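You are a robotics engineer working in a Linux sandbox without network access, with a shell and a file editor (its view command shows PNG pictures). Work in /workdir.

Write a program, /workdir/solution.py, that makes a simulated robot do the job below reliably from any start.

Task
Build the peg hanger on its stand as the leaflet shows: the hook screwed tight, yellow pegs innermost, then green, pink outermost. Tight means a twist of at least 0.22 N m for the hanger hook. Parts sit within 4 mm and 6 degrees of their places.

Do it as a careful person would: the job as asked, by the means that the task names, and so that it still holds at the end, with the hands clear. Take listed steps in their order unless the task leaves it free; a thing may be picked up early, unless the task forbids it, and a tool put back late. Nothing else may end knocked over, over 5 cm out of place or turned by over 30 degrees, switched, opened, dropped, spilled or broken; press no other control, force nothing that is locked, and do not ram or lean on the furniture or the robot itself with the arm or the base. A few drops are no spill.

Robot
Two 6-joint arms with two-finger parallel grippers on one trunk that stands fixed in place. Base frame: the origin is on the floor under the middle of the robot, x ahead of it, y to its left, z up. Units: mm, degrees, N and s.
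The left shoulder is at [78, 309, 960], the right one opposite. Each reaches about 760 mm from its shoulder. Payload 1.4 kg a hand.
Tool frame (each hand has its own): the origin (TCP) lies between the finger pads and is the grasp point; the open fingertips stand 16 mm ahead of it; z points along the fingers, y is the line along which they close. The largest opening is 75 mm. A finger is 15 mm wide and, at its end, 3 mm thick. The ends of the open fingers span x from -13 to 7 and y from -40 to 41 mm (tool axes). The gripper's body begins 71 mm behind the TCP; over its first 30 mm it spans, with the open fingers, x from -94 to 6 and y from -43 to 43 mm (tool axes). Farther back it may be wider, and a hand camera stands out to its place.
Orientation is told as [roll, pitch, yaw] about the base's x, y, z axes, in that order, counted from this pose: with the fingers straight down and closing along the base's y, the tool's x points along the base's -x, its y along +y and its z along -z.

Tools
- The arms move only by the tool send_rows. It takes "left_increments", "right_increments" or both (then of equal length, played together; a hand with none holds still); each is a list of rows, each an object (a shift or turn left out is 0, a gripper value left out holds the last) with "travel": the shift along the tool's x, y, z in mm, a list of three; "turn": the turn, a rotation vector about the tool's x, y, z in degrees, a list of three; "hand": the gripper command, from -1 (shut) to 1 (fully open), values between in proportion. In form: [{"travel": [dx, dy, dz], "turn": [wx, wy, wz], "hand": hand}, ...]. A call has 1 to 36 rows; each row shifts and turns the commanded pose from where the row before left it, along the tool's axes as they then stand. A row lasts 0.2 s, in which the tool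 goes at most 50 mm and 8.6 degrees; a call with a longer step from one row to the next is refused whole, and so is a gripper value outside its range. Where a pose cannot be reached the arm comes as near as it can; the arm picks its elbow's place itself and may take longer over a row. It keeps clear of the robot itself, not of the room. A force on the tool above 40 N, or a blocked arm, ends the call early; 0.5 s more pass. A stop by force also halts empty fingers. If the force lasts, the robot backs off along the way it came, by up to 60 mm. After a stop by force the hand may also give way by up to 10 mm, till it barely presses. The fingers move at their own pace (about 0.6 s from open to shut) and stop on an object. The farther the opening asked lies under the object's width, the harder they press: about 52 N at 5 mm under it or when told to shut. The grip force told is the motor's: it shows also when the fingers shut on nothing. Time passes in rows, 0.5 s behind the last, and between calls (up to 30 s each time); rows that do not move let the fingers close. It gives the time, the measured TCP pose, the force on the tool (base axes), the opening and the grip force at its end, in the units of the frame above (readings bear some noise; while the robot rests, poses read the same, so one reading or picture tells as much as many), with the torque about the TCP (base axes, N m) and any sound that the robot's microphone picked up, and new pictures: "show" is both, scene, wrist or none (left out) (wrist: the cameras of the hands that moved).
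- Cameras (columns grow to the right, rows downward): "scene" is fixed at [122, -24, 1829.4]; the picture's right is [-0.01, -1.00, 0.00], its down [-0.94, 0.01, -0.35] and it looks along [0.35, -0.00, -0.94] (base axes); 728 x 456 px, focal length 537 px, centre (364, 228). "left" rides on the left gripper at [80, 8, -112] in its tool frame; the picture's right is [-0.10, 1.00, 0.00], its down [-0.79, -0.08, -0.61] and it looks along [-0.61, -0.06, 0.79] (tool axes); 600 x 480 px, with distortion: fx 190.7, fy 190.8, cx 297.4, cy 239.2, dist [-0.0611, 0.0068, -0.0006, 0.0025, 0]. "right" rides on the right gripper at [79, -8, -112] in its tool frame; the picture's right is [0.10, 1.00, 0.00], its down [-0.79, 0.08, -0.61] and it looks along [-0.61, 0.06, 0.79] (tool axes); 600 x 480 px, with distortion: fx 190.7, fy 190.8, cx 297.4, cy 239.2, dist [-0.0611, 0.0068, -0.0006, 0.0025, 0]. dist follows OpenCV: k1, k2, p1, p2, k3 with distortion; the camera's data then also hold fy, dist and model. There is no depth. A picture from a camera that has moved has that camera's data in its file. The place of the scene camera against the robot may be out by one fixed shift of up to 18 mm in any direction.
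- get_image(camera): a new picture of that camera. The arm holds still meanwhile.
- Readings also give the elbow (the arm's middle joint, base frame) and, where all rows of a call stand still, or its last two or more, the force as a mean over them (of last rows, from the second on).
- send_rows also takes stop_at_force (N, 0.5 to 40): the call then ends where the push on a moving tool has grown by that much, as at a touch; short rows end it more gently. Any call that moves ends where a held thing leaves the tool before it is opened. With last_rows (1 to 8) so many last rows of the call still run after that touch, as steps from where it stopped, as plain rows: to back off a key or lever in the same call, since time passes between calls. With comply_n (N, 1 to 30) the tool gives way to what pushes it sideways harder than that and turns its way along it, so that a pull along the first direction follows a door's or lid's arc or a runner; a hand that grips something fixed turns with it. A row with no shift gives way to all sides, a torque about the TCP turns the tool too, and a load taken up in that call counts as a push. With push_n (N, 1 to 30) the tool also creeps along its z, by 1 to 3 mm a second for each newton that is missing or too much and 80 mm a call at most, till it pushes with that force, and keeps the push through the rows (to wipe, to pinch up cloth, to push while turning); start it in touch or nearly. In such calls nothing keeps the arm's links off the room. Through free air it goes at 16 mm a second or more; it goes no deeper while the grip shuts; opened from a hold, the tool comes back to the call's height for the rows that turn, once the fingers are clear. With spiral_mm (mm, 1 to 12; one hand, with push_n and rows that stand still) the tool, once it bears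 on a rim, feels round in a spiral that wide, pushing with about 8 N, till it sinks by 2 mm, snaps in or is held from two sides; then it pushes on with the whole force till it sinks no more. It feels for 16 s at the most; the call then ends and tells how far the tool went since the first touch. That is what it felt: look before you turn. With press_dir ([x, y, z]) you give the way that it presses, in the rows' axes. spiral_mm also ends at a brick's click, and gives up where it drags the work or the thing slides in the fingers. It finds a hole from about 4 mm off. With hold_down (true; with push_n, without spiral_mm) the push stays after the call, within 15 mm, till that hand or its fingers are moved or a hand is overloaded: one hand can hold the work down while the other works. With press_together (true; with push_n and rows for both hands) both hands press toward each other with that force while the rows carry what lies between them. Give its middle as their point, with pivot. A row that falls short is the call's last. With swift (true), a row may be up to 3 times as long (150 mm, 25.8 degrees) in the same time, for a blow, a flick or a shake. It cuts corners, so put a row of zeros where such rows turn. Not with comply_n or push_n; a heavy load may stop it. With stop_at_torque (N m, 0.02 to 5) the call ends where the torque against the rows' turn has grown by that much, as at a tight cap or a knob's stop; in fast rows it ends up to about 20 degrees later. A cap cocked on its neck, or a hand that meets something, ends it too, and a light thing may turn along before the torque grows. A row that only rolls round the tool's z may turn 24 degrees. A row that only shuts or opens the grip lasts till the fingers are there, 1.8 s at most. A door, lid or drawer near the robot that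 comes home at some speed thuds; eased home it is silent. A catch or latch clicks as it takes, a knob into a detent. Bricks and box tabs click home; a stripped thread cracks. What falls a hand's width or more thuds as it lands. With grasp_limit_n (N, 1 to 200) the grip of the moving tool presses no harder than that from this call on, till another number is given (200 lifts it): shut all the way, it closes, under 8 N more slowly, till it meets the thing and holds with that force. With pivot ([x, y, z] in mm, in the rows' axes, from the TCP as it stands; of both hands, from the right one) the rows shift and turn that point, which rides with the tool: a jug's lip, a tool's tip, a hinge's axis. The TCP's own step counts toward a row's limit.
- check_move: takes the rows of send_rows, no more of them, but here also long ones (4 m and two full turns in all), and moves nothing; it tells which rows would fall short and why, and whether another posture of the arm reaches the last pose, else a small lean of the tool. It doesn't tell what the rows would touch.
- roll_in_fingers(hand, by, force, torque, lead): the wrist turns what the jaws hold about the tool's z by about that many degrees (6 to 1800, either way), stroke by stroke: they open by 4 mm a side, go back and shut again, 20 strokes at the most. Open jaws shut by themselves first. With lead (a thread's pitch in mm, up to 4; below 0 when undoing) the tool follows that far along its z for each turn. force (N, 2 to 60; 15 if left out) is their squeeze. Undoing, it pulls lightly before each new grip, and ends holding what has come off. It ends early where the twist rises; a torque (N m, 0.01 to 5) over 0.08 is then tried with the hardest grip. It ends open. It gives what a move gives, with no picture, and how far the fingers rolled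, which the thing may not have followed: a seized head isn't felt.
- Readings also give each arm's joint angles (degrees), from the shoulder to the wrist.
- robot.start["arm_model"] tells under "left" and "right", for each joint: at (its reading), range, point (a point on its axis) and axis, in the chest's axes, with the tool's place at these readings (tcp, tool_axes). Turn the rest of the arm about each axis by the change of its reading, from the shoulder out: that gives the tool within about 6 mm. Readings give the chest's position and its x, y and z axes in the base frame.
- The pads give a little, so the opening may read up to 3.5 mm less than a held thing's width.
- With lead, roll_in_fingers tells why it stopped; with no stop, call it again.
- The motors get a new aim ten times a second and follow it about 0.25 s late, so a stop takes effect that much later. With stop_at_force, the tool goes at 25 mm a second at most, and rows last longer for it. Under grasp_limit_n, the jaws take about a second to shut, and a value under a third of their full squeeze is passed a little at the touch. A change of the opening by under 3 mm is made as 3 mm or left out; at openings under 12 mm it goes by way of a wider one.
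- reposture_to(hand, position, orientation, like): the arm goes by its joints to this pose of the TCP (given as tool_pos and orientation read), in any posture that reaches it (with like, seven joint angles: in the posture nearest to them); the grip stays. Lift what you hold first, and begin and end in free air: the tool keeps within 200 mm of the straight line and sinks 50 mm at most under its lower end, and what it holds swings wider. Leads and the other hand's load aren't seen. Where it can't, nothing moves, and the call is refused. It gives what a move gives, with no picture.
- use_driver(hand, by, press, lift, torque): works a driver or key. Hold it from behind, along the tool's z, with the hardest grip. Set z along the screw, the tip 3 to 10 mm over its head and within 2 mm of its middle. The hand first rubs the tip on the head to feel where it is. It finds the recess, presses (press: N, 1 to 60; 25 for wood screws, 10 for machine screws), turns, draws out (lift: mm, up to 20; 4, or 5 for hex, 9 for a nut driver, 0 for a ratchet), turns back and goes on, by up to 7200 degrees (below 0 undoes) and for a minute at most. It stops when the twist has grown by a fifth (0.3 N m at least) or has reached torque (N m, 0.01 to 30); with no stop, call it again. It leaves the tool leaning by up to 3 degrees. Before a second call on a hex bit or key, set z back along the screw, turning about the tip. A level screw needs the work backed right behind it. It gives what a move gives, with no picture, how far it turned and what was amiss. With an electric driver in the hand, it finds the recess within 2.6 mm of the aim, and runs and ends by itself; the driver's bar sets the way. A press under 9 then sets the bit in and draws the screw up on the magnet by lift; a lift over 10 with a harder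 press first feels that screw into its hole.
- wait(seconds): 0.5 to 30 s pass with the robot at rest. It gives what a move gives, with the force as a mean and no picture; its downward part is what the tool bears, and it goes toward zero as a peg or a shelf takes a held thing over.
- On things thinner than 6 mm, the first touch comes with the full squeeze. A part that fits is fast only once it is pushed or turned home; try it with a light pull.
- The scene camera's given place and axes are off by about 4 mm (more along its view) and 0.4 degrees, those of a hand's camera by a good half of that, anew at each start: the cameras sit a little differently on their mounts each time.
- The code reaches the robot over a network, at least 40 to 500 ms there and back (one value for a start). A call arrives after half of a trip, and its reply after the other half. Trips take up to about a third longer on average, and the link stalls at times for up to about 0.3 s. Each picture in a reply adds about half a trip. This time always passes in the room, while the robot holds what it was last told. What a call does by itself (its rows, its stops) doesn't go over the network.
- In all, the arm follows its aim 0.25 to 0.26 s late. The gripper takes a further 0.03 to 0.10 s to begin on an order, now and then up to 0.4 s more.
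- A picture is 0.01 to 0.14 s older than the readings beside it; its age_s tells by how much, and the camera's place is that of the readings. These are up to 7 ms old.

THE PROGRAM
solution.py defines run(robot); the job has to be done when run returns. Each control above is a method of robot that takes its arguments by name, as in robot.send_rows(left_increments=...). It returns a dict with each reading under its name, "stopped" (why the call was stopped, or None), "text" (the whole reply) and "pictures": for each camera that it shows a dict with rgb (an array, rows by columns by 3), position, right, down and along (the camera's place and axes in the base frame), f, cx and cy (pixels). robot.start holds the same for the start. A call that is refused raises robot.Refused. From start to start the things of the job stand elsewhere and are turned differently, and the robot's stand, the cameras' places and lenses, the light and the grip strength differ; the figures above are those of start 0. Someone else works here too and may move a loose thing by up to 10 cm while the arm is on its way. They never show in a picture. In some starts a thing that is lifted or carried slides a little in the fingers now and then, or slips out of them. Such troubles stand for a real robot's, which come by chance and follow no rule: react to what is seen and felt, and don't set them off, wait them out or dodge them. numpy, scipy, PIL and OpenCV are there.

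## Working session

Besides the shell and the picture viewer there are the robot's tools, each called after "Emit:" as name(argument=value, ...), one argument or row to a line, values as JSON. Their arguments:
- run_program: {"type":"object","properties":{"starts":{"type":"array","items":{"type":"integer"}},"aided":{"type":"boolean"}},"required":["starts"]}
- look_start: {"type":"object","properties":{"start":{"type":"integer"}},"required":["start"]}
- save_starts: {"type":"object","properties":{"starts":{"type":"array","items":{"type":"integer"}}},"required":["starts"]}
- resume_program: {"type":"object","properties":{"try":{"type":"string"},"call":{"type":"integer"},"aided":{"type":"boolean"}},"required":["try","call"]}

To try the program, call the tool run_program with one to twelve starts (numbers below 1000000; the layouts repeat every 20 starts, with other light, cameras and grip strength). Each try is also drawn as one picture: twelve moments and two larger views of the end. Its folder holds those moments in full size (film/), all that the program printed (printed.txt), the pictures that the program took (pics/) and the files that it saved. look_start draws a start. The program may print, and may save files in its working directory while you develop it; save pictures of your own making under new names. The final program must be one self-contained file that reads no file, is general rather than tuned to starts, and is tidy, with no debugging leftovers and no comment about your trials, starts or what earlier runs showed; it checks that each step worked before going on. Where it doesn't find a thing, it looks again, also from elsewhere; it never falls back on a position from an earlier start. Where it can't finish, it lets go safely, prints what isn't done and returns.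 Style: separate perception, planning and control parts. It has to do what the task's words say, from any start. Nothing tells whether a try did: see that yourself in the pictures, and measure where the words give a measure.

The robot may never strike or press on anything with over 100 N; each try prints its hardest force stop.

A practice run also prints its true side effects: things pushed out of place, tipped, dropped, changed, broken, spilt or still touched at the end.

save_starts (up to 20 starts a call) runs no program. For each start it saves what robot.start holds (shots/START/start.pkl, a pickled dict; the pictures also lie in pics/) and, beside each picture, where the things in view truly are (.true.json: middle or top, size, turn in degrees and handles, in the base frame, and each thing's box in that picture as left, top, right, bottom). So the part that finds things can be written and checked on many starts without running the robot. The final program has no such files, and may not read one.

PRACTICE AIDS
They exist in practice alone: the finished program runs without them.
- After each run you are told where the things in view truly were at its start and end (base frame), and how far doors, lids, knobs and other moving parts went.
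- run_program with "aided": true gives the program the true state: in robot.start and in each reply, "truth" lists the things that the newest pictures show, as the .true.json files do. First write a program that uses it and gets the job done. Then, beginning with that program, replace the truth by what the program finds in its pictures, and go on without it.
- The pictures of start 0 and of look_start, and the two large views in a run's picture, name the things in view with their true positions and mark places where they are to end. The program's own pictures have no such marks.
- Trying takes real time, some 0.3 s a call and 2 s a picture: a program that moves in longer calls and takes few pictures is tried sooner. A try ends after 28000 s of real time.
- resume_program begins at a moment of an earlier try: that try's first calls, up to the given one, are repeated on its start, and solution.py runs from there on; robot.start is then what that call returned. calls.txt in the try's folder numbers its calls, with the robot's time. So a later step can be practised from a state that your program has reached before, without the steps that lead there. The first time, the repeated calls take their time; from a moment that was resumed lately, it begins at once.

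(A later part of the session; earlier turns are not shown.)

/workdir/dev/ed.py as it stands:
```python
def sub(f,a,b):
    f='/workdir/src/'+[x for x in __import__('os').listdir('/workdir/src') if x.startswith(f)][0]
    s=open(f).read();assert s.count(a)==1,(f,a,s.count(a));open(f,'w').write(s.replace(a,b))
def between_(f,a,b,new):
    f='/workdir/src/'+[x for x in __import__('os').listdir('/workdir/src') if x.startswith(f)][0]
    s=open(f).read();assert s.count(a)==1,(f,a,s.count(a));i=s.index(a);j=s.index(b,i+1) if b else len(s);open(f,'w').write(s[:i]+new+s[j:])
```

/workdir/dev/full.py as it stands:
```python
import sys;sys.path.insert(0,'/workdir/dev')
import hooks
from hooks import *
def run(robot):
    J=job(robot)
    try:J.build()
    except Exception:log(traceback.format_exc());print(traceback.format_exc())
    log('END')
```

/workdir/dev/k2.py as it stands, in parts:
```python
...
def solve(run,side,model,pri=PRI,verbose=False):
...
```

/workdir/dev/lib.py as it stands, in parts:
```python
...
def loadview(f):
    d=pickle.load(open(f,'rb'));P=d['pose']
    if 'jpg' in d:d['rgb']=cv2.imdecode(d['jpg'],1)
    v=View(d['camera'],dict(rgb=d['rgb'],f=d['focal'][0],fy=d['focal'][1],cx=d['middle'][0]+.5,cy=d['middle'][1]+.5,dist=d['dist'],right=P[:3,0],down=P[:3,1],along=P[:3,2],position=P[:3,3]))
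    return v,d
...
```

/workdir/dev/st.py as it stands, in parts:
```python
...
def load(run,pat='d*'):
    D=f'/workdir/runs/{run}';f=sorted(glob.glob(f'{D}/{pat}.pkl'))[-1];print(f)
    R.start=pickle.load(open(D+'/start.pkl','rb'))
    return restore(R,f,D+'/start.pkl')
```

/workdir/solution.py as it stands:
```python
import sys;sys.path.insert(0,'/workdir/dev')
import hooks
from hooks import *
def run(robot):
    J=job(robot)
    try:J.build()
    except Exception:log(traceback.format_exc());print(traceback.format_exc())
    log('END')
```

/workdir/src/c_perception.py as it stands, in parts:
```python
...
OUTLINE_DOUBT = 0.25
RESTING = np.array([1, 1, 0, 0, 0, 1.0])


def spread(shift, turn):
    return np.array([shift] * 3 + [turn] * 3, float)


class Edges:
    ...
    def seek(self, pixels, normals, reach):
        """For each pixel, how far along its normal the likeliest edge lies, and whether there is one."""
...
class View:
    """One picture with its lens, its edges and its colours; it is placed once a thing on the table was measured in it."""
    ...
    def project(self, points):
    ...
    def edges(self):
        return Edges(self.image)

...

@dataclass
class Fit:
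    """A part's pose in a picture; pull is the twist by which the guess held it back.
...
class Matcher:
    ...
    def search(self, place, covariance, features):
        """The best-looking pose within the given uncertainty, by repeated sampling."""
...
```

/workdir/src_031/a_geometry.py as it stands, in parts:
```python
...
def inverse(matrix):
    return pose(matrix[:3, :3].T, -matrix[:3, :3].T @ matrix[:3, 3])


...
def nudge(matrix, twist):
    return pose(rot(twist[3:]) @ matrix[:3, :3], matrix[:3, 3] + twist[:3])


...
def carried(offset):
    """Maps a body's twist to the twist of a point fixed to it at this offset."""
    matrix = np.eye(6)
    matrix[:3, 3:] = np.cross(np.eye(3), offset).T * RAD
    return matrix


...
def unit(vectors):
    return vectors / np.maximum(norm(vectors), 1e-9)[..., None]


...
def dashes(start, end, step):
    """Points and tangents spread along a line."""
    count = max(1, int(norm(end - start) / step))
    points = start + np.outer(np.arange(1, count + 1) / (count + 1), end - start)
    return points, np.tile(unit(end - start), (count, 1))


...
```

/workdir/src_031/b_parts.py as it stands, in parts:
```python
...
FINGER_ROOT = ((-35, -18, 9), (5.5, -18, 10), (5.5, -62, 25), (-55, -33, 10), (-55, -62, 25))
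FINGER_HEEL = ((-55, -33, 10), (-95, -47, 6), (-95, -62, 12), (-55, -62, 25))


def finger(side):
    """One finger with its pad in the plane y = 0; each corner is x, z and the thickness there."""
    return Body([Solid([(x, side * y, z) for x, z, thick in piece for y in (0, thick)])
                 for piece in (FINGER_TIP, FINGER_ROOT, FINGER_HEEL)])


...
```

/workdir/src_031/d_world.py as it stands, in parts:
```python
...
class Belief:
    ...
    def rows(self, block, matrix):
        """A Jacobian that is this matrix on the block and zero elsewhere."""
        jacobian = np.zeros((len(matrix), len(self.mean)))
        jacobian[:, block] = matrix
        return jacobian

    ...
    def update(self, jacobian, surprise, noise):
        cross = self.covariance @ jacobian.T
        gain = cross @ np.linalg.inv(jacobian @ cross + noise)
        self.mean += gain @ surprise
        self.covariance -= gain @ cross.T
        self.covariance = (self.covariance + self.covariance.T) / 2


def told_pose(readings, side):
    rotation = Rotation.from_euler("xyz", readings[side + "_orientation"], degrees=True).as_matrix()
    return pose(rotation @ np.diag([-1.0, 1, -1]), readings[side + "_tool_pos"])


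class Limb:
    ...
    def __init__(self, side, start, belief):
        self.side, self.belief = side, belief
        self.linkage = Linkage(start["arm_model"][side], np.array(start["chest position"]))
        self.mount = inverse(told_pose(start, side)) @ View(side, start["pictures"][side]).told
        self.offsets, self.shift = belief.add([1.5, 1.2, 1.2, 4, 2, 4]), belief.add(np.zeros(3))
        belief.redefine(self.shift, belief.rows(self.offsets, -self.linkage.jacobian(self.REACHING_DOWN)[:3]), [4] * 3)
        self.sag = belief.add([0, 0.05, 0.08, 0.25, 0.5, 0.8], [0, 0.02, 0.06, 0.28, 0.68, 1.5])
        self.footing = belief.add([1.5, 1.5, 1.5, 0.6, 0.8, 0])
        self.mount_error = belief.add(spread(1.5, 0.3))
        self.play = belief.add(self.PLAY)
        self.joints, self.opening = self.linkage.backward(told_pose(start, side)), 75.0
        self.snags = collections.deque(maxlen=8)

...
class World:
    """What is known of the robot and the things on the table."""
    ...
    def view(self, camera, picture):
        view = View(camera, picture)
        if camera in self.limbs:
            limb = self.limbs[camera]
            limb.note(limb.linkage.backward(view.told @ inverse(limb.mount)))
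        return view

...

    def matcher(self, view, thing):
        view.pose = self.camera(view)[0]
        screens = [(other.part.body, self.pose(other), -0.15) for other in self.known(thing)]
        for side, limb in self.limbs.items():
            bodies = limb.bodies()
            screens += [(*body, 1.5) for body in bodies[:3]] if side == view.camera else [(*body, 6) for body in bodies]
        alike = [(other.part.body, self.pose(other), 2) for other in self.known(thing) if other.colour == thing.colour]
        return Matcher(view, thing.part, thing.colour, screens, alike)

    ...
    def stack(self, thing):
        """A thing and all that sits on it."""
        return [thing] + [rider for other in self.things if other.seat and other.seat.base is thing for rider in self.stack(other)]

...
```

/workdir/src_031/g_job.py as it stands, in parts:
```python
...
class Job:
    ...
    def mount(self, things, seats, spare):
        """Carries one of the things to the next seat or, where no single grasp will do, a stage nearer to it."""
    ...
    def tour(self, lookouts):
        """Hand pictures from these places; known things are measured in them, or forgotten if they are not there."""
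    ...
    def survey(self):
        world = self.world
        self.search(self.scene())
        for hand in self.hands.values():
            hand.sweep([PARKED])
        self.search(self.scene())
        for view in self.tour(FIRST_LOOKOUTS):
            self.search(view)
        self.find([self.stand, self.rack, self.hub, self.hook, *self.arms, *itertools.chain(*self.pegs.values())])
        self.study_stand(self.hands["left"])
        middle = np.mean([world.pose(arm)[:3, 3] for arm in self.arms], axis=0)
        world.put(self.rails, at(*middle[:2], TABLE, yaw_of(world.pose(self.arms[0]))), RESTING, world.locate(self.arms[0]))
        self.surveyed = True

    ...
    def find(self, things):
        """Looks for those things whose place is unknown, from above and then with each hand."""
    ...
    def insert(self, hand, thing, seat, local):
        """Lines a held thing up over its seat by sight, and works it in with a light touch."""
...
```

```bash
cd /workdir && cp -r src src_032 && python3 - <<'E'
import sys;sys.path.insert(0,'dev')
from ed import *
sub('b_','''FINGER_HEEL = (''','''FINGER_HEEL = (''')
sub('b_','''

def finger(side):''','''# The lines that bound a fingertip as its own hand's camera sees it.
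FINGER_OUTLINE = np.array([[(-8.4, 0.7, 16), (-18.8, 0.7, 4)], [(-18.8, 0.7, 4), (-32.6, 0.7, -18)], [(6, 2.4, 16), (5.5, 5.8, 0)]])


def finger(side):''')
sub('c_','''RESTING = np.array([1, 1, 0, 0, 0, 1.0])
''','''RESTING = np.array([1, 1, 0, 0, 0, 1.0])
MOUNT_DOUBT = np.array([2.2, 1.4, 2.2, 0.3, 0.3, 0.3])
''')
sub('c_','''@dataclass
class Fit:''','''def sight_fingers(view, mount, opening):
    """By what twist a hand's camera is off its mount, judged by the open fingertips; None if they do not show well."""
    lines = [dashes(*(ends + opening / 2 * Y) * (1, side, 1), 1.8) for ends in FINGER_OUTLINE for side in (-1, 1)]
    points, tangents = map(np.vstack, zip(*lines))

    def projected(twist, along=0):
        view.pose = nudge(mount, twist)
        return view.project(points + along * tangents)

    twist, stiffness = np.zeros(6), np.diag(MOUNT_DOUBT ** -2)
    for reach in (7, 6, 4, 3, 2, 1.5, 1.5):
        pixels = projected(twist)
        normals = unit(projected(twist, 1) - pixels)[:, ::-1] * (-1, 1)
        slopes = np.stack([((projected(twist + 0.01 * axis) - pixels) * normals).sum(1) / 0.01 for axis in np.eye(6)], 1)
        offsets, found = view.edges.seek(pixels, normals, reach)
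        trusted = slopes.T * found / (1 + (offsets / (0.35 * reach)) ** 2) / 0.5 ** 2
        twist = twist + np.linalg.solve(trusted @ slopes + stiffness, trusted @ offsets - stiffness @ twist)
    LOG("fingers", view.camera, twist, np.mean(found & (np.abs(offsets) < 0.5)))
    return twist if np.mean(found & (np.abs(offsets) < 0.5)) > 0.75 else None


@dataclass
class Fit:''')
sub('d_','belief.add(spread(1.5, 0.3))','belief.add(MOUNT_DOUBT)')
sub('d_','''    def matcher(self, view, thing):''','''    def calibrate(self, view):
        """Takes in where a hand's camera sees its own fingertips."""
        limb = self.limbs[view.camera]
        twist, slopes = sight_fingers(view, limb.mount, limb.opening), carried(-limb.mount[:3, 3])[:3]
        if twist is not None:
            surprise = slopes @ (twist - self.belief.mean[limb.mount_error])
            self.belief.update(self.belief.rows(limb.mount_error, slopes), surprise, 0.7 ** 2 * np.eye(3))

    def matcher(self, view, thing):''')
sub('g_','''        for view in self.tour(FIRST_LOOKOUTS):
            self.search(view)
        self.find(''','''        for view in self.tour(FIRST_LOOKOUTS):
            world.calibrate(view)
            self.search(view)
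        self.find(''')
E
cat > dev/n3.py <<'E'
import sys,glob;sys.path.insert(0,'/workdir/dev')
import lib
from lib import *
out=[]
lib.LOG=lambda *a:out.append(a)
seen=set();SP=[];ALL=[]
for D in sorted(glob.glob('/workdir/runs/0[23][0-9]_start*'))[::-1]:
    k=D.split('start')[1]
    if k in seen or D<'/workdir/runs/028' or not glob.glob(D+'/d0000_find*'):continue
    seen.add(k);S=pickle.load(open(D+'/start.pkl','rb'));R={}
    for n in range(3,9):
        v,d=loadview(f'{D}/v{n:03d}.pkl');side=d['camera'];mount=inverse(told_pose(S,side))@View(side,S['pictures'][side]).told
        sight_fingers(v,mount,d['tools'][side][1]);_,_,t,q=out[-1]
        R.setdefault(side,[]).append(np.r_[carried(-mount[:3,3])[:3]@t,q,d['tools'][side][1]])
    for s,r in R.items():
        r=np.array(r);dev=np.abs(r[:,:3]-np.median(r[:,:3],0)).max();SP.append(r[:,:3]-r[:,:3].mean(0));ALL.append(r.mean(0))
        if dev>.35 or r[:,3].min()<.8:print(k,s,r.ravel())
print(np.vstack(SP).std(0),np.mean(ALL,0),np.std(ALL,0),len(ALL))
E
python3 dev/n3.py
```

```text
116 left [-0.49 -1.72  2.34  0.97 75.   -0.46 -1.85  2.35  0.97 75.   -0.2  -1.82  2.77  0.97 75.  ]
114 right [-4.99  1.27  4.29  0.73 74.9  -5.18  1.44  3.3   0.84 74.9  -5.3   1.33  3.98  0.98 74.9 ]
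114 left [ 2.45  1.41 -1.92  1.   74.9   2.48  1.38 -2.35  0.9  74.9   2.44  1.43 -1.98  1.   74.9 ]
111 right [ 1.16 -1.15  1.63  1.   75.1   1.25 -0.98  1.03  0.9  75.1   1.13 -1.13  1.83  1.   75.1 ]
110 left [ 5.14 -0.5  -2.23  0.95 74.9   4.74 -0.51 -2.38  0.73 74.9   5.13 -0.59 -2.03  1.   74.9 ]
109 right [ 0.83  1.38  0.73  0.98 75.    0.52  1.4   0.22  0.89 75.    0.83  1.38  0.77  1.   75.  ]
109 left [-0.99 -0.11 -1.31  0.95 75.   -0.99 -0.18 -1.9   0.87 75.   -1.09 -0.1  -1.19  0.94 75.  ]
108 left [ 1.32 -0.5  -1.49  1.   75.2   1.44 -0.59 -2.55  0.94 75.2   1.38 -0.55 -1.72  0.98 75.2 ]
107 left [ 0.15 -1.23  0.45  1.   74.9   0.17 -1.35 -0.05  0.92 74.9   0.14 -1.22  0.54  0.98 74.9 ]
106 left [-0.98  1.18 -0.23  1.   74.9  -1.    1.17 -0.46  0.95 74.9  -0.1   1.96 -2.95  0.68 74.9 ]
105 right [-3.46  1.98  1.25  1.   75.   -3.41  2.17  0.62  0.89 75.   -3.49  2.    1.42  1.   75.  ]
105 left [ 0.29 -0.28 -0.63  1.   75.    0.3  -0.32 -1.01  0.95 75.    0.24 -0.23 -0.58  0.94 75.  ]
96 left [ 3.68  1.01 -2.7   0.95 74.9   3.9   0.89 -3.11  0.87 74.9   3.79  0.97 -2.45  0.98 74.9 ]
95 left [-0.64  0.09  0.14  0.98 74.9  -0.52 -0.04 -0.38  0.97 74.9  -0.57  0.09  0.09  0.97 74.9 ]
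94 right [-1.49 -0.96  2.39  1.   75.   -1.5  -0.72  1.81  0.9  75.   -1.56 -0.87  2.35  1.   75.  ]
94 left [ 1.8   1.27 -0.8   1.   75.    1.91  1.16 -1.55  0.89 75.    1.83  1.26 -0.8   0.97 75.  ]
93 right [ 0.03 -2.41  0.63  1.   75.1   0.12 -2.29  0.05  0.89 75.1   0.03 -2.38  0.64  0.95 75.1 ]
90 right [ 0.55  1.55  4.88  1.   75.    0.58  1.57  4.07  0.77 75.    0.49  1.54  4.84  0.97 75.  ]
89 right [ 2.45 -1.21 -1.28  1.   74.9   0.12 -1.21 -4.39  0.84 74.9   2.44 -1.23 -1.29  0.98 74.9 ]
89 left [-0.23 -0.23 -0.22  0.95 74.9  -0.13 -0.28 -0.87  1.   74.9  -0.23 -0.2  -0.28  0.95 74.9 ]
85 right [ 2.36 -0.89 -1.24  0.98 75.    2.13 -0.71 -1.71  0.81 75.    2.37 -0.87 -1.1   0.97 75.  ]
84 right [ 0.63  0.82  2.58  1.   75.1   0.77  0.93  2.22  0.84 75.1   0.65  0.91  2.64  1.   75.1 ]
84 left [-1.75 -0.37 -0.58  0.97 75.1  -1.62 -0.44 -1.37  0.94 75.1  -1.69 -0.33 -0.76  0.98 75.1 ]
92 right [ 0.26 -0.1  -0.52  1.   74.9   0.33  0.04 -0.91  0.92 74.9   0.29 -0.07 -0.44  1.   74.9 ]
86 left [ 0.23  0.1  -0.1   0.95 75.1   0.25  0.07 -0.45  0.97 75.1   0.98  0.68 -2.22  0.73 75.1 ]
82 left [-1.84 -0.94  5.9   1.   75.   -1.82 -1.    5.27  0.92 75.   -1.79 -0.93  5.95  0.97 75.  ]
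80 left [-2.17 -0.11  4.08  0.95 74.9  -2.26 -0.09  4.06  0.95 74.9  -2.22 -0.16  4.46  0.94 74.9 ]
75 right [-4.3   0.23  4.98  0.98 75.   -4.3   0.34  5.    0.98 75.   -4.37  0.28  5.4   0.97 75.  ]
63 right [-0.74  0.71 -0.89  0.97 75.   -0.61  0.86 -1.29  0.87 75.   -0.7   0.73 -0.84  1.   75.  ]
74 left [-1.08 -1.13  3.42  1.   75.   -0.96 -1.17  2.81  0.89 75.   -1.06 -1.07  3.46  1.   75.  ]
72 left [-1.4  -0.61  1.86  1.   75.   -1.37 -0.8   1.41  0.94 75.   -1.43 -0.68  1.49  0.87 75.  ]
70 right [ 0.85 -0.58  2.98  1.   75.    0.95 -0.55  2.2   0.84 75.    0.87 -0.59  2.91  1.   75.  ]
69 right [ 1.77 -0.16 -0.94  1.   75.1   1.7  -0.09 -1.48  0.81 75.1   1.76 -0.11 -0.75  0.97 75.1 ]
69 left [-0.79 -0.36 -1.75  0.95 75.1  -0.69 -0.44 -2.73  0.85 75.1  -0.85 -0.41 -1.72  0.95 75.1 ]
66 right [-1.58  0.58 -0.49  1.   75.   -1.48  0.73 -1.28  0.85 75.   -1.6   0.61 -0.45  1.   75.  ]
66 left [ 0.25 -1.03  0.71  1.   75.    0.39 -1.11 -0.3   0.74 75.    3.81  1.07 -6.11  0.77 75.  ]
58 right [-0.04 -0.05 -0.84  0.97 74.9  -0.1  -0.01 -1.26  0.87 74.9  -0.13 -0.03 -0.47  0.95 74.9 ]
[0.22 0.12 0.43] [-0.15 -0.04  0.3   0.96 74.98] [1.94 1.16 2.31 0.03 0.08] 90
```

```bash
cd /workdir && python3 - <<'E'
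import sys;sys.path.insert(0,'dev')
from ed import *
sub('c_','< 0.5)) > 0.75 else None','< 0.5)) > 0.92 else None')
E
python3 dev/build.py /tmp/sol_test.py && cp dev/full.py solution.py && cp -r src src_033 && python3 - <<'E'
import sys,pickle;sys.path.insert(0,'/workdir/dev')
from lib import *
D='/workdir/runs/032_start104'
S=pickle.load(open(D+'/start.pkl','rb'));W=World(S)
for n in range(3,9):
    v,d=loadview(f'{D}/v{n:03d}.pkl');W.limbs[v.camera].opening=75;t=time.time();W.calibrate(v);l=W.limbs[v.camera];print(v.camera,W.belief.mean[l.mount_error],np.sqrt(np.diag(W.belief.covariance)[l.mount_error]),time.time()-t)
E
```

```text
/tmp/sol_test.py 2383 lines; longest 139
right [-0.77  0.77 -1.09 -0.07 -0.06 -0.05] [0.84 0.81 0.76 0.28 0.29 0.29] 0.03741288185119629
right [-0.77  0.77 -1.09 -0.07 -0.06 -0.05] [0.84 0.81 0.76 0.28 0.29 0.29] 0.03125
right [-0.77  0.87 -1.11 -0.08 -0.06 -0.05] [0.72 0.74 0.61 0.28 0.29 0.29] 0.03174996376037598
left [ 3.58  1.04 -2.36 -0.09  0.07 -0.06] [0.84 0.81 0.76 0.28 0.29 0.29] 0.031636714935302734
left [ 3.73  1.14 -2.6  -0.1   0.07 -0.06] [0.72 0.74 0.61 0.28 0.29 0.29] 0.03075861930847168
left [ 3.81  1.18 -2.69 -0.1   0.07 -0.06] [0.67 0.71 0.55 0.28 0.29 0.29] 0.03146672248840332
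```

Emit:
run_program(
  starts=[115,117,118,119,120,121,122,123,124,125,126,127],
)

```text
start 115: the program ran to its end; ended at 2230 s after 777 calls; force stops 0; side effects: none; picture: runs/033_start115/film.png
truly, at the start (base frame, mm): hanger hub middle [660.0, 101.0, 765.0], turned -94.0 degrees; hanger arm middle [416.0, 307.0, 761.0], turned -103.0 degrees; hanger arm middle [465.0, 295.0, 761.0], turned -103.0 degrees; hanger arm middle [514.0, 284.0, 761.0], turned -103.0 degrees; hanger arm middle [562.0, 273.0, 761.0], turned -103.0 degrees; hanging peg middle [510.0, -369.0, 797.0], turned -90.0 degrees; hanging peg middle [460.0, -231.0, 797.0], turned -90.0 degrees; hanging peg middle [460.0, -369.0, 797.0], turned -90.0 degrees; hanging peg middle [560.0, -369.0, 797.0], turned -90.0 degrees; hanging peg middle [460.0, -323.0, 797.0], turned -90.0 degrees; hanging peg middle [510.0, -277.0, 797.0], turned -90.0 degrees; hanging peg middle [560.0, -231.0, 797.0], turned -90.0 degrees; hanging peg middle [510.0, -231.0, 797.0], turned -90.0 degrees; hanging peg middle [560.0, -277.0, 797.0], turned -90.0 degrees; hanging peg middle [560.0, -323.0, 797.0], turned -90.0 degrees; hanging peg middle [460.0, -277.0, 797.0], turned -90.0 degrees
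truly, at the end (base frame, mm): hanger hub middle [535.0, 0.0, 850.0], turned -134.0 degrees; hanger arm middle [597.0, 63.0, 848.0], turned 46.0 degrees; hanger arm middle [474.0, -63.0, 848.0], turned -134.0 degrees; hanger arm middle [597.0, -62.0, 848.0], turned -45.0 degrees; hanger arm middle [471.0, 61.0, 848.0], turned 136.0 degrees; hanging peg middle [488.0, -49.0, 830.0], turned -70.0 degrees; hanging peg middle [582.0, 49.0, 830.0], turned -89.0 degrees; hanging peg middle [486.0, 47.0, 830.0], turned -72.0 degrees; hanging peg middle [584.0, -48.0, 830.0], turned -93.0 degrees; hanging peg middle [456.0, 75.0, 830.0], turned -87.0 degrees; hanging peg middle [612.0, -76.0, 830.0], turned -61.0 degrees; hanging peg middle [460.0, -78.0, 830.0], turned -61.0 degrees; hanging peg middle [610.0, 78.0, 830.0], turned -102.0 degrees; hanging peg middle [433.0, -106.0, 830.0], turned -121.0 degrees; hanging peg middle [640.0, -104.0, 830.0], turned -120.0 degrees; hanging peg middle [638.0, 107.0, 830.0], turned -86.0 degrees

start 117: the program ran to its end; ended at 2052 s after 763 calls; force stops 0; side effects: none; picture: runs/033_start117/film.png
truly, at the start (base frame, mm): hanger hub middle [782.0, 181.0, 765.0], turned -89.0 degrees; hanger arm middle [372.0, 231.0, 761.0], turned -111.0 degrees; hanger arm middle [418.0, 213.0, 761.0], turned -111.0 degrees; hanger arm middle [465.0, 195.0, 761.0], turned -111.0 degrees; hanger arm middle [512.0, 177.0, 761.0], turned -111.0 degrees; hanging peg middle [510.0, -369.0, 797.0], turned -90.0 degrees; hanging peg middle [460.0, -231.0, 797.0], turned -90.0 degrees; hanging peg middle [460.0, -369.0, 797.0], turned -90.0 degrees; hanging peg middle [560.0, -369.0, 797.0], turned -90.0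 degrees; hanging peg middle [460.0, -323.0, 797.0], turned -90.0 degrees; hanging peg middle [510.0, -277.0, 797.0], turned -90.0 degrees; hanging peg middle [560.0, -231.0, 797.0], turned -90.0 degrees; hanging peg middle [510.0, -231.0, 797.0], turned -90.0 degrees; hanging peg middle [560.0, -277.0, 797.0], turned -90.0 degrees; hanging peg middle [560.0, -323.0, 797.0], turned -90.0 degrees; hanging peg middle [460.0, -277.0, 797.0], turned -90.0 degrees
truly, at the end (base frame, mm): hanger hub middle [535.0, 0.0, 850.0], turned -134.0 degrees; hanger arm middle [473.0, -63.0, 848.0], turned -134.0 degrees; hanger arm middle [595.0, 65.0, 848.0], turned 48.0 degrees; hanger arm middle [472.0, 61.0, 848.0], turned 136.0 degrees; hanger arm middle [595.0, -63.0, 848.0], turned -47.0 degrees; hanging peg middle [582.0, -50.0, 830.0], turned -72.0 degrees; hanging peg middle [581.0, 50.0, 830.0], turned -86.0 degrees; hanging peg middle [486.0, 47.0, 830.0], turned -84.0 degrees; hanging peg middle [488.0, -48.0, 830.0], turned -93.0 degrees; hanging peg middle [457.0, 75.0, 830.0], turned -29.0 degrees; hanging peg middle [459.0, -77.0, 830.0], turned -43.0 degrees; hanging peg middle [610.0, -78.0, 830.0], turned -155.0 degrees; hanging peg middle [608.0, 79.0, 830.0], turned -102.0 degrees; hanging peg middle [432.0, -106.0, 830.0], turned -136.0 degrees; hanging peg middle [637.0, -108.0, 830.0], turned -111.0 degrees; hanging peg middle [634.0, 109.0, 830.0], turned -87.0 degrees

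start 118: the program ran to its end; ended at 1689 s after 509 calls; force stops 0; side effects: none; picture: runs/033_start118/film.png
truly, at the start (base frame, mm): hanger hub middle [626.0, 252.0, 765.0], turned -76.0 degrees; hanger arm middle [393.0, 287.0, 761.0], turned -108.0 degrees; hanger arm middle [440.0, 271.0, 761.0], turned -108.0 degrees; hanger arm middle [488.0, 255.0, 761.0], turned -108.0 degrees; hanger arm middle [535.0, 240.0, 761.0], turned -108.0 degrees; hanging peg middle [510.0, -369.0, 797.0], turned -90.0 degrees; hanging peg middle [460.0, -231.0, 797.0], turned -90.0 degrees; hanging peg middle [460.0, -369.0, 797.0], turned -90.0 degrees; hanging peg middle [560.0, -369.0, 797.0], turned -90.0 degrees; hanging peg middle [460.0, -323.0, 797.0], turned -90.0 degrees; hanging peg middle [510.0, -277.0, 797.0], turned -90.0 degrees; hanging peg middle [560.0, -231.0, 797.0], turned -90.0 degrees; hanging peg middle [510.0, -231.0, 797.0], turned -90.0 degrees; hanging peg middle [560.0, -277.0, 797.0], turned -90.0 degrees; hanging peg middle [560.0, -323.0, 797.0], turned -90.0 degrees; hanging peg middle [460.0, -277.0, 797.0], turned -90.0 degrees
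truly, at the end (base frame, mm): hanger hub middle [535.0, 0.0, 851.0], turned -135.0 degrees; hanger arm middle [597.0, -62.0, 846.0], turned -45.0 degrees; hanger arm middle [597.0, 62.0, 846.0], turned 45.0 degrees; hanger arm middle [403.0, -4.0, 751.0], turned 139.0 degrees; hanger arm middle [473.0, 62.0, 846.0], turned 135.0 degrees; hanging peg middle [510.0, -369.0, 797.0], turned -90.0 degrees; hanging peg middle [460.0, -231.0, 797.0], turned -90.0 degrees; hanging peg middle [460.0, -369.0, 797.0], turned -90.0 degrees; hanging peg middle [560.0, -369.0, 797.0], turned -90.0 degrees; hanging peg middle [460.0, -323.0, 797.0], turned -90.0 degrees; hanging peg middle [510.0, -277.0, 797.0], turned -90.0 degrees; hanging peg middle [560.0, -231.0, 797.0], turned -90.0 degrees; hanging peg middle [510.0, -231.0, 797.0], turned -90.0 degrees; hanging peg middle [560.0, -277.0, 797.0], turned -90.0 degrees; hanging peg middle [560.0, -323.0, 797.0], turned -90.0 degrees; hanging peg middle [460.0, -277.0, 797.0], turned -90.0 degrees
Cannot put the arms into the hub: no way to bring the blue arm to its place.
Not done: put the arms into the hub
Not done: check the arms
Not done: put the hook on the hub
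Not done: screw the hook tight
Not done: hang the yellow pegs
Not done: hang the green pegs
Not done: hang the pink pegs
Not done: check the hanger

start 119: the program ran to its end; ended at 2282 s after 762 calls; force stops 0; side effects: none; picture: runs/033_start119/film.png
truly, at the start (base frame, mm): hanger hub middle [692.0, 205.0, 765.0], turned -109.0 degrees; hanger arm middle [409.0, 189.0, 761.0], turned -51.0 degrees; hanger arm middle [448.0, 220.0, 761.0], turned -51.0 degrees; hanger arm middle [486.0, 252.0, 761.0], turned -51.0 degrees; hanger arm middle [525.0, 284.0, 761.0], turned -51.0 degrees; hanging peg middle [510.0, -369.0, 797.0], turned -90.0 degrees; hanging peg middle [460.0, -231.0, 797.0], turned -90.0 degrees; hanging peg middle [460.0, -369.0, 797.0], turned -90.0 degrees; hanging peg middle [560.0, -369.0, 797.0], turned -90.0 degrees; hanging peg middle [460.0, -323.0, 797.0], turned -90.0 degrees; hanging peg middle [510.0, -277.0, 797.0], turned -90.0 degrees; hanging peg middle [560.0, -231.0, 797.0], turned -90.0 degrees; hanging peg middle [510.0, -231.0, 797.0], turned -90.0 degrees; hanging peg middle [560.0, -277.0, 797.0], turned -90.0 degrees; hanging peg middle [560.0, -323.0, 797.0], turned -90.0 degrees; hanging peg middle [460.0, -277.0, 797.0], turned -90.0 degrees
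truly, at the end (base frame, mm): hanger hub middle [535.0, 0.0, 850.0], turned -136.0 degrees; hanger arm middle [472.0, -61.0, 848.0], turned -136.0 degrees; hanger arm middle [598.0, 61.0, 848.0], turned 44.0 degrees; hanger arm middle [596.0, -63.0, 848.0], turned -45.0 degrees; hanger arm middle [473.0, 62.0, 848.0], turned 135.0 degrees; hanging peg middle [583.0, -49.0, 830.0], turned -87.0 degrees; hanging peg middle [583.0, 47.0, 830.0], turned -88.0 degrees; hanging peg middle [486.0, -47.0, 830.0], turned -76.0 degrees; hanging peg middle [487.0, 48.0, 830.0], turned -104.0 degrees; hanging peg middle [457.0, -76.0, 830.0], turned -46.0 degrees; hanging peg middle [611.0, -77.0, 830.0], turned -89.0 degrees; hanging peg middle [459.0, 77.0, 830.0], turned -88.0 degrees; hanging peg middle [613.0, 75.0, 830.0], turned -122.0 degrees; hanging peg middle [430.0, 105.0, 830.0], turned -68.0 degrees; hanging peg middle [637.0, -106.0, 830.0], turned -141.0 degrees; hanging peg middle [641.0, 103.0, 830.0], turned -77.0 degrees

start 120: the program ran to its end; ended at 2044 s after 762 calls; force stops 0; side effects: none; picture: runs/033_start120/film.png
truly, at the start (base frame, mm): hanger hub middle [551.0, 158.0, 765.0], turned -94.0 degrees; hanger arm middle [414.0, 295.0, 761.0], turned -74.0 degrees; hanger arm middle [462.0, 308.0, 761.0], turned -74.0 degrees; hanger arm middle [510.0, 322.0, 761.0], turned -74.0 degrees; hanger arm middle [558.0, 336.0, 761.0], turned -74.0 degrees; hanging peg middle [510.0, -369.0, 797.0], turned -90.0 degrees; hanging peg middle [460.0, -231.0, 797.0], turned -90.0 degrees; hanging peg middle [460.0, -369.0, 797.0], turned -90.0 degrees; hanging peg middle [560.0, -369.0, 797.0], turned -90.0 degrees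; hanging peg middle [460.0, -323.0, 797.0], turned -90.0 degrees; hanging peg middle [510.0, -277.0, 797.0], turned -90.0 degrees; hanging peg middle [560.0, -231.0, 797.0], turned -90.0 degrees; hanging peg middle [510.0, -231.0, 797.0], turned -90.0 degrees; hanging peg middle [560.0, -277.0, 797.0], turned -90.0 degrees; hanging peg middle [560.0, -323.0, 797.0], turned -90.0 degrees; hanging peg middle [460.0, -277.0, 797.0], turned -90.0 degrees
truly, at the end (base frame, mm): hanger hub middle [535.0, 0.0, 850.0], turned -135.0 degrees; hanger arm middle [472.0, 62.0, 848.0], turned 135.0 degrees; hanger arm middle [597.0, 62.0, 848.0], turned 45.0 degrees; hanger arm middle [595.0, -63.0, 848.0], turned -46.0 degrees; hanger arm middle [472.0, -62.0, 848.0], turned -135.0 degrees; hanging peg middle [582.0, -49.0, 830.0], turned -75.0 degrees; hanging peg middle [584.0, 47.0, 830.0], turned -91.0 degrees; hanging peg middle [486.0, -48.0, 830.0], turned -89.0 degrees; hanging peg middle [487.0, 48.0, 830.0], turned -31.0 degrees; hanging peg middle [457.0, -76.0, 830.0], turned -92.0 degrees; hanging peg middle [609.0, -78.0, 830.0], turned -107.0 degrees; hanging peg middle [459.0, 77.0, 830.0], turned -105.0 degrees; hanging peg middle [612.0, 76.0, 830.0], turned -107.0 degrees; hanging peg middle [637.0, -107.0, 830.0], turned -122.0 degrees; hanging peg middle [430.0, 105.0, 830.0], turned -107.0 degrees; hanging peg middle [641.0, 104.0, 830.0], turned -107.0 degrees

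start 121: the program ran to its end; ended at 2459 s after 863 calls; force stops 0; side effects: none; picture: runs/033_start121/film.png
truly, at the start (base frame, mm): hanger hub middle [725.0, 240.0, 765.0], turned -89.0 degrees; hanger arm middle [396.0, 242.0, 761.0], turned -86.0 degrees; hanger arm middle [446.0, 246.0, 761.0], turned -86.0 degrees; hanger arm middle [496.0, 250.0, 761.0], turned -86.0 degrees; hanger arm middle [545.0, 254.0, 761.0], turned -86.0 degrees; hanging peg middle [510.0, -369.0, 797.0], turned -90.0 degrees; hanging peg middle [460.0, -231.0, 797.0], turned -90.0 degrees; hanging peg middle [460.0, -369.0, 797.0], turned -90.0 degrees; hanging peg middle [560.0, -369.0, 797.0], turned -90.0 degrees; hanging peg middle [460.0, -323.0, 797.0], turned -90.0 degrees; hanging peg middle [510.0, -277.0, 797.0], turned -90.0 degrees; hanging peg middle [560.0, -231.0, 797.0], turned -90.0 degrees; hanging peg middle [510.0, -231.0, 797.0], turned -90.0 degrees; hanging peg middle [560.0, -277.0, 797.0], turned -90.0 degrees; hanging peg middle [560.0, -323.0, 797.0], turned -90.0 degrees; hanging peg middle [460.0, -277.0, 797.0], turned -90.0 degrees
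truly, at the end (base frame, mm): hanger hub middle [535.0, 0.0, 850.0], turned -135.0 degrees; hanger arm middle [472.0, 61.0, 848.0], turned 136.0 degrees; hanger arm middle [597.0, 62.0, 848.0], turned 45.0 degrees; hanger arm middle [472.0, -62.0, 848.0], turned -135.0 degrees; hanger arm middle [596.0, -63.0, 848.0], turned -45.0 degrees; hanging peg middle [582.0, -48.0, 830.0], turned -79.0 degrees; hanging peg middle [583.0, 49.0, 830.0], turned -95.0 degrees; hanging peg middle [485.0, 47.0, 830.0], turned -75.0 degrees; hanging peg middle [487.0, -48.0, 830.0], turned -122.0 degrees; hanging peg middle [611.0, -77.0, 830.0], turned -72.0 degrees; hanging peg middle [459.0, -76.0, 830.0], turned -138.0 degrees; hanging peg middle [457.0, 75.0, 830.0], turned -106.0 degrees; hanging peg middle [611.0, 77.0, 830.0], turned -107.0 degrees; hanging peg middle [428.0, 103.0, 830.0], turned -28.0 degrees; hanging peg middle [639.0, -105.0, 830.0], turned -121.0 degrees; hanging peg middle [639.0, 105.0, 830.0], turned -107.0 degrees

start 122: the program ran to its end; ended at 3824 s after 1004 calls; force stops 0; side effects: none; picture: runs/033_start122/film.png
truly, at the start (base frame, mm): hanger hub middle [744.0, 202.0, 765.0], turned -117.0 degrees; hanger arm middle [415.0, 226.0, 761.0], turned -90.0 degrees; hanger arm middle [465.0, 226.0, 761.0], turned -90.0 degrees; hanger arm middle [515.0, 226.0, 761.0], turned -90.0 degrees; hanger arm middle [565.0, 226.0, 761.0], turned -90.0 degrees; hanging peg middle [510.0, -369.0, 797.0], turned -90.0 degrees; hanging peg middle [460.0, -231.0, 797.0], turned -90.0 degrees; hanging peg middle [460.0, -369.0, 797.0], turned -90.0 degrees; hanging peg middle [560.0, -369.0, 797.0], turned -90.0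 degrees; hanging peg middle [460.0, -323.0, 797.0], turned -90.0 degrees; hanging peg middle [510.0, -277.0, 797.0], turned -90.0 degrees; hanging peg middle [560.0, -231.0, 797.0], turned -90.0 degrees; hanging peg middle [510.0, -231.0, 797.0], turned -90.0 degrees; hanging peg middle [560.0, -277.0, 797.0], turned -90.0 degrees; hanging peg middle [560.0, -323.0, 797.0], turned -90.0 degrees; hanging peg middle [460.0, -277.0, 797.0], turned -90.0 degrees
truly, at the end (base frame, mm): hanger hub middle [535.0, 0.0, 850.0], turned -138.0 degrees; hanger arm middle [469.0, -59.0, 848.0], turned -138.0 degrees; hanger arm middle [600.0, 59.0, 848.0], turned 42.0 degrees; hanger arm middle [594.0, -65.0, 848.0], turned -48.0 degrees; hanger arm middle [480.0, 69.0, 848.0], turned 128.0 degrees; hanging peg middle [510.0, -369.0, 797.0], turned -90.0 degrees; hanging peg middle [586.0, 45.0, 830.0], turned -96.0 degrees; hanging peg middle [580.0, -51.0, 830.0], turned -72.0 degrees; hanging peg middle [493.0, 53.0, 830.0], turned -42.0 degrees; hanging peg middle [460.0, -323.0, 797.0], turned -90.0 degrees; hanging peg middle [510.0, -277.0, 797.0], turned -90.0 degrees; hanging peg middle [560.0, -231.0, 797.0], turned -90.0 degrees; hanging peg middle [510.0, -231.0, 797.0], turned -90.0 degrees; hanging peg middle [560.0, -277.0, 797.0], turned -90.0 degrees; hanging peg middle [560.0, -323.0, 797.0], turned -90.0 degrees; hanging peg middle [460.0, -277.0, 797.0], turned -90.0 degrees
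Cannot hang the yellow pegs: no way to bring the yellow peg to its place.
Not done: hang the yellow pegs
Not done: hang the green pegs
Not done: hang the pink pegs
Not done: check the hanger

start 123: the program ran to its end; ended at 2379 s after 784 calls; force stops 0; side effects: none; picture: runs/033_start123/film.png
truly, at the start (base frame, mm): hanger hub middle [666.0, 200.0, 765.0], turned -71.0 degrees; hanger arm middle [395.0, 251.0, 761.0], turned -81.0 degrees; hanger arm middle [444.0, 259.0, 761.0], turned -81.0 degrees; hanger arm middle [494.0, 266.0, 761.0], turned -81.0 degrees; hanger arm middle [543.0, 274.0, 761.0], turned -81.0 degrees; hanging peg middle [510.0, -369.0, 797.0], turned -90.0 degrees; hanging peg middle [460.0, -231.0, 797.0], turned -90.0 degrees; hanging peg middle [460.0, -369.0, 797.0], turned -90.0 degrees; hanging peg middle [560.0, -369.0, 797.0], turned -90.0 degrees; hanging peg middle [460.0, -323.0, 797.0], turned -90.0 degrees; hanging peg middle [510.0, -277.0, 797.0], turned -90.0 degrees; hanging peg middle [560.0, -231.0, 797.0], turned -90.0 degrees; hanging peg middle [510.0, -231.0, 797.0], turned -90.0 degrees; hanging peg middle [560.0, -277.0, 797.0], turned -90.0 degrees; hanging peg middle [560.0, -323.0, 797.0], turned -90.0 degrees; hanging peg middle [460.0, -277.0, 797.0], turned -90.0 degrees
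truly, at the end (base frame, mm): hanger hub middle [535.0, 0.0, 850.0], turned -135.0 degrees; hanger arm middle [473.0, 62.0, 848.0], turned 135.0 degrees; hanger arm middle [597.0, 61.0, 848.0], turned 44.0 degrees; hanger arm middle [597.0, -62.0, 848.0], turned -45.0 degrees; hanger arm middle [472.0, -62.0, 848.0], turned -135.0 degrees; hanging peg middle [583.0, -48.0, 830.0], turned -63.0 degrees; hanging peg middle [583.0, 48.0, 830.0], turned -89.0 degrees; hanging peg middle [487.0, 48.0, 830.0], turned -78.0 degrees; hanging peg middle [486.0, -48.0, 830.0], turned -120.0 degrees; hanging peg middle [459.0, 77.0, 830.0], turned -58.0 degrees; hanging peg middle [611.0, -77.0, 830.0], turned -14.0 degrees; hanging peg middle [458.0, -77.0, 830.0], turned -72.0 degrees; hanging peg middle [612.0, 75.0, 830.0], turned -106.0 degrees; hanging peg middle [429.0, -106.0, 830.0], turned -76.0 degrees; hanging peg middle [430.0, 106.0, 830.0], turned -42.0 degrees; hanging peg middle [640.0, 104.0, 830.0], turned -87.0 degrees

start 124: the program ran to its end; ended at 2076 s after 757 calls; force stops 0; side effects: none; picture: runs/033_start124/film.png
truly, at the start (base frame, mm): hanger hub middle [689.0, 192.0, 765.0], turned -118.0 degrees; hanger arm middle [410.0, 333.0, 761.0], turned -123.0 degrees; hanger arm middle [452.0, 305.0, 761.0], turned -123.0 degrees; hanger arm middle [494.0, 278.0, 761.0], turned -123.0 degrees; hanger arm middle [535.0, 251.0, 761.0], turned -123.0 degrees; hanging peg middle [510.0, -369.0, 797.0], turned -90.0 degrees; hanging peg middle [460.0, -231.0, 797.0], turned -90.0 degrees; hanging peg middle [460.0, -369.0, 797.0], turned -90.0 degrees; hanging peg middle [560.0, -369.0, 797.0], turned -90.0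 degrees; hanging peg middle [460.0, -323.0, 797.0], turned -90.0 degrees; hanging peg middle [510.0, -277.0, 797.0], turned -90.0 degrees; hanging peg middle [560.0, -231.0, 797.0], turned -90.0 degrees; hanging peg middle [510.0, -231.0, 797.0], turned -90.0 degrees; hanging peg middle [560.0, -277.0, 797.0], turned -90.0 degrees; hanging peg middle [560.0, -323.0, 797.0], turned -90.0 degrees; hanging peg middle [460.0, -277.0, 797.0], turned -90.0 degrees
truly, at the end (base frame, mm): hanger hub middle [535.0, 0.0, 850.0], turned -135.0 degrees; hanger arm middle [596.0, -63.0, 848.0], turned -46.0 degrees; hanger arm middle [472.0, 62.0, 848.0], turned 135.0 degrees; hanger arm middle [472.0, -62.0, 848.0], turned -135.0 degrees; hanger arm middle [597.0, 62.0, 848.0], turned 45.0 degrees; hanging peg middle [486.0, 48.0, 830.0], turned -72.0 degrees; hanging peg middle [583.0, 49.0, 830.0], turned -87.0 degrees; hanging peg middle [486.0, -48.0, 830.0], turned -92.0 degrees; hanging peg middle [583.0, -49.0, 830.0], turned -107.0 degrees; hanging peg middle [457.0, 76.0, 830.0], turned -74.0 degrees; hanging peg middle [457.0, -76.0, 830.0], turned -73.0 degrees; hanging peg middle [611.0, -77.0, 830.0], turned -45.0 degrees; hanging peg middle [611.0, 76.0, 830.0], turned -122.0 degrees; hanging peg middle [429.0, -104.0, 830.0], turned -73.0 degrees; hanging peg middle [638.0, -105.0, 830.0], turned -107.0 degrees; hanging peg middle [639.0, 105.0, 830.0], turned -93.0 degrees

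start 125: the program ran to its end; ended at 2072 s after 784 calls; force stops 0; side effects: none; picture: runs/033_start125/film.png
truly, at the start (base frame, mm): hanger hub middle [651.0, 237.0, 765.0], turned -115.0 degrees; hanger arm middle [398.0, 186.0, 761.0], turned -54.0 degrees; hanger arm middle [438.0, 216.0, 761.0], turned -54.0 degrees; hanger arm middle [479.0, 245.0, 761.0], turned -54.0 degrees; hanger arm middle [519.0, 275.0, 761.0], turned -54.0 degrees; hanging peg middle [510.0, -369.0, 797.0], turned -90.0 degrees; hanging peg middle [460.0, -231.0, 797.0], turned -90.0 degrees; hanging peg middle [460.0, -369.0, 797.0], turned -90.0 degrees; hanging peg middle [560.0, -369.0, 797.0], turned -90.0 degrees; hanging peg middle [460.0, -323.0, 797.0], turned -90.0 degrees; hanging peg middle [510.0, -277.0, 797.0], turned -90.0 degrees; hanging peg middle [560.0, -231.0, 797.0], turned -90.0 degrees; hanging peg middle [510.0, -231.0, 797.0], turned -90.0 degrees; hanging peg middle [560.0, -277.0, 797.0], turned -90.0 degrees; hanging peg middle [560.0, -323.0, 797.0], turned -90.0 degrees; hanging peg middle [460.0, -277.0, 797.0], turned -90.0 degrees
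truly, at the end (base frame, mm): hanger hub middle [535.0, 0.0, 850.0], turned -136.0 degrees; hanger arm middle [471.0, -61.0, 848.0], turned -136.0 degrees; hanger arm middle [598.0, 61.0, 848.0], turned 44.0 degrees; hanger arm middle [595.0, -64.0, 848.0], turned -47.0 degrees; hanger arm middle [474.0, 63.0, 848.0], turned 134.0 degrees; hanging peg middle [487.0, 50.0, 830.0], turned -59.0 degrees; hanging peg middle [585.0, 48.0, 830.0], turned -93.0 degrees; hanging peg middle [485.0, -46.0, 830.0], turned -90.0 degrees; hanging peg middle [582.0, -49.0, 830.0], turned -46.0 degrees; hanging peg middle [457.0, -75.0, 830.0], turned -120.0 degrees; hanging peg middle [459.0, 77.0, 830.0], turned -107.0 degrees; hanging peg middle [609.0, -78.0, 830.0], turned -63.0 degrees; hanging peg middle [613.0, 75.0, 830.0], turned -120.0 degrees; hanging peg middle [637.0, -108.0, 830.0], turned -108.0 degrees; hanging peg middle [432.0, 107.0, 830.0], turned -74.0 degrees; hanging peg middle [640.0, 103.0, 831.0], turned -85.0 degrees

start 126: the program ran to its end; ended at 2379 s after 796 calls; force stops 0; side effects: none; picture: runs/033_start126/film.png
truly, at the start (base frame, mm): hanger hub middle [682.0, 204.0, 765.0], turned -54.0 degrees; hanger arm middle [413.0, 324.0, 761.0], turned -80.0 degrees; hanger arm middle [462.0, 332.0, 761.0], turned -80.0 degrees; hanger arm middle [511.0, 341.0, 761.0], turned -80.0 degrees; hanger arm middle [561.0, 349.0, 761.0], turned -80.0 degrees; hanging peg middle [510.0, -369.0, 797.0], turned -90.0 degrees; hanging peg middle [460.0, -231.0, 797.0], turned -90.0 degrees; hanging peg middle [460.0, -369.0, 797.0], turned -90.0 degrees; hanging peg middle [560.0, -369.0, 797.0], turned -90.0 degrees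; hanging peg middle [460.0, -323.0, 797.0], turned -90.0 degrees; hanging peg middle [510.0, -277.0, 797.0], turned -90.0 degrees; hanging peg middle [560.0, -231.0, 797.0], turned -90.0 degrees; hanging peg middle [510.0, -231.0, 797.0], turned -90.0 degrees; hanging peg middle [560.0, -277.0, 797.0], turned -90.0 degrees; hanging peg middle [560.0, -323.0, 797.0], turned -90.0 degrees; hanging peg middle [460.0, -277.0, 797.0], turned -90.0 degrees
truly, at the end (base frame, mm): hanger hub middle [535.0, 0.0, 850.0], turned -134.0 degrees; hanger arm middle [597.0, 62.0, 848.0], turned 45.0 degrees; hanger arm middle [472.0, 61.0, 848.0], turned 136.0 degrees; hanger arm middle [596.0, -63.0, 848.0], turned -45.0 degrees; hanger arm middle [473.0, -63.0, 848.0], turned -135.0 degrees; hanging peg middle [485.0, 47.0, 830.0], turned -42.0 degrees; hanging peg middle [583.0, 48.0, 830.0], turned -90.0 degrees; hanging peg middle [486.0, -49.0, 830.0], turned -75.0 degrees; hanging peg middle [583.0, -48.0, 830.0], turned -90.0 degrees; hanging peg middle [458.0, -77.0, 830.0], turned -85.0 degrees; hanging peg middle [457.0, 75.0, 830.0], turned -13.0 degrees; hanging peg middle [611.0, -77.0, 830.0], turned -58.0 degrees; hanging peg middle [611.0, 77.0, 830.0], turned -108.0 degrees; hanging peg middle [639.0, -106.0, 830.0], turned -47.0 degrees; hanging peg middle [431.0, -106.0, 830.0], turned -146.0 degrees; hanging peg middle [639.0, 105.0, 830.0], turned -94.0 degrees

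start 127: the program ran to its end; ended at 2832 s after 942 calls; force stops 0; side effects: none; picture: runs/033_start127/film.png
truly, at the start (base frame, mm): hanger hub middle [668.0, 192.0, 765.0], turned -52.0 degrees; hanger arm middle [408.0, 336.0, 761.0], turned -118.0 degrees; hanger arm middle [452.0, 312.0, 761.0], turned -118.0 degrees; hanger arm middle [496.0, 288.0, 761.0], turned -118.0 degrees; hanger arm middle [540.0, 265.0, 761.0], turned -118.0 degrees; hanging peg middle [510.0, -369.0, 797.0], turned -90.0 degrees; hanging peg middle [460.0, -231.0, 797.0], turned -90.0 degrees; hanging peg middle [460.0, -369.0, 797.0], turned -90.0 degrees; hanging peg middle [560.0, -369.0, 797.0], turned -90.0 degrees; hanging peg middle [460.0, -323.0, 797.0], turned -90.0 degrees; hanging peg middle [510.0, -277.0, 797.0], turned -90.0 degrees; hanging peg middle [560.0, -231.0, 797.0], turned -90.0 degrees; hanging peg middle [510.0, -231.0, 797.0], turned -90.0 degrees; hanging peg middle [560.0, -277.0, 797.0], turned -90.0 degrees; hanging peg middle [560.0, -323.0, 797.0], turned -90.0 degrees; hanging peg middle [460.0, -277.0, 797.0], turned -90.0 degrees
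truly, at the end (base frame, mm): hanger hub middle [535.0, 0.0, 850.0], turned -135.0 degrees; hanger arm middle [473.0, -62.0, 848.0], turned -135.0 degrees; hanger arm middle [473.0, 62.0, 848.0], turned 135.0 degrees; hanger arm middle [599.0, -61.0, 848.0], turned -44.0 degrees; hanger arm middle [598.0, 62.0, 848.0], turned 45.0 degrees; hanging peg middle [487.0, -48.0, 830.0], turned -79.0 degrees; hanging peg middle [584.0, 48.0, 830.0], turned -89.0 degrees; hanging peg middle [487.0, 48.0, 830.0], turned -76.0 degrees; hanging peg middle [584.0, -47.0, 830.0], turned -90.0 degrees; hanging peg middle [613.0, -75.0, 830.0], turned -57.0 degrees; hanging peg middle [459.0, 77.0, 830.0], turned -13.0 degrees; hanging peg middle [458.0, -76.0, 830.0], turned -93.0 degrees; hanging peg middle [612.0, 77.0, 830.0], turned -102.0 degrees; hanging peg middle [431.0, -104.0, 830.0], turned -153.0 degrees; hanging peg middle [431.0, 105.0, 830.0], turned -120.0 degrees; hanging peg middle [641.0, 105.0, 830.0], turned -88.0 degrees
```

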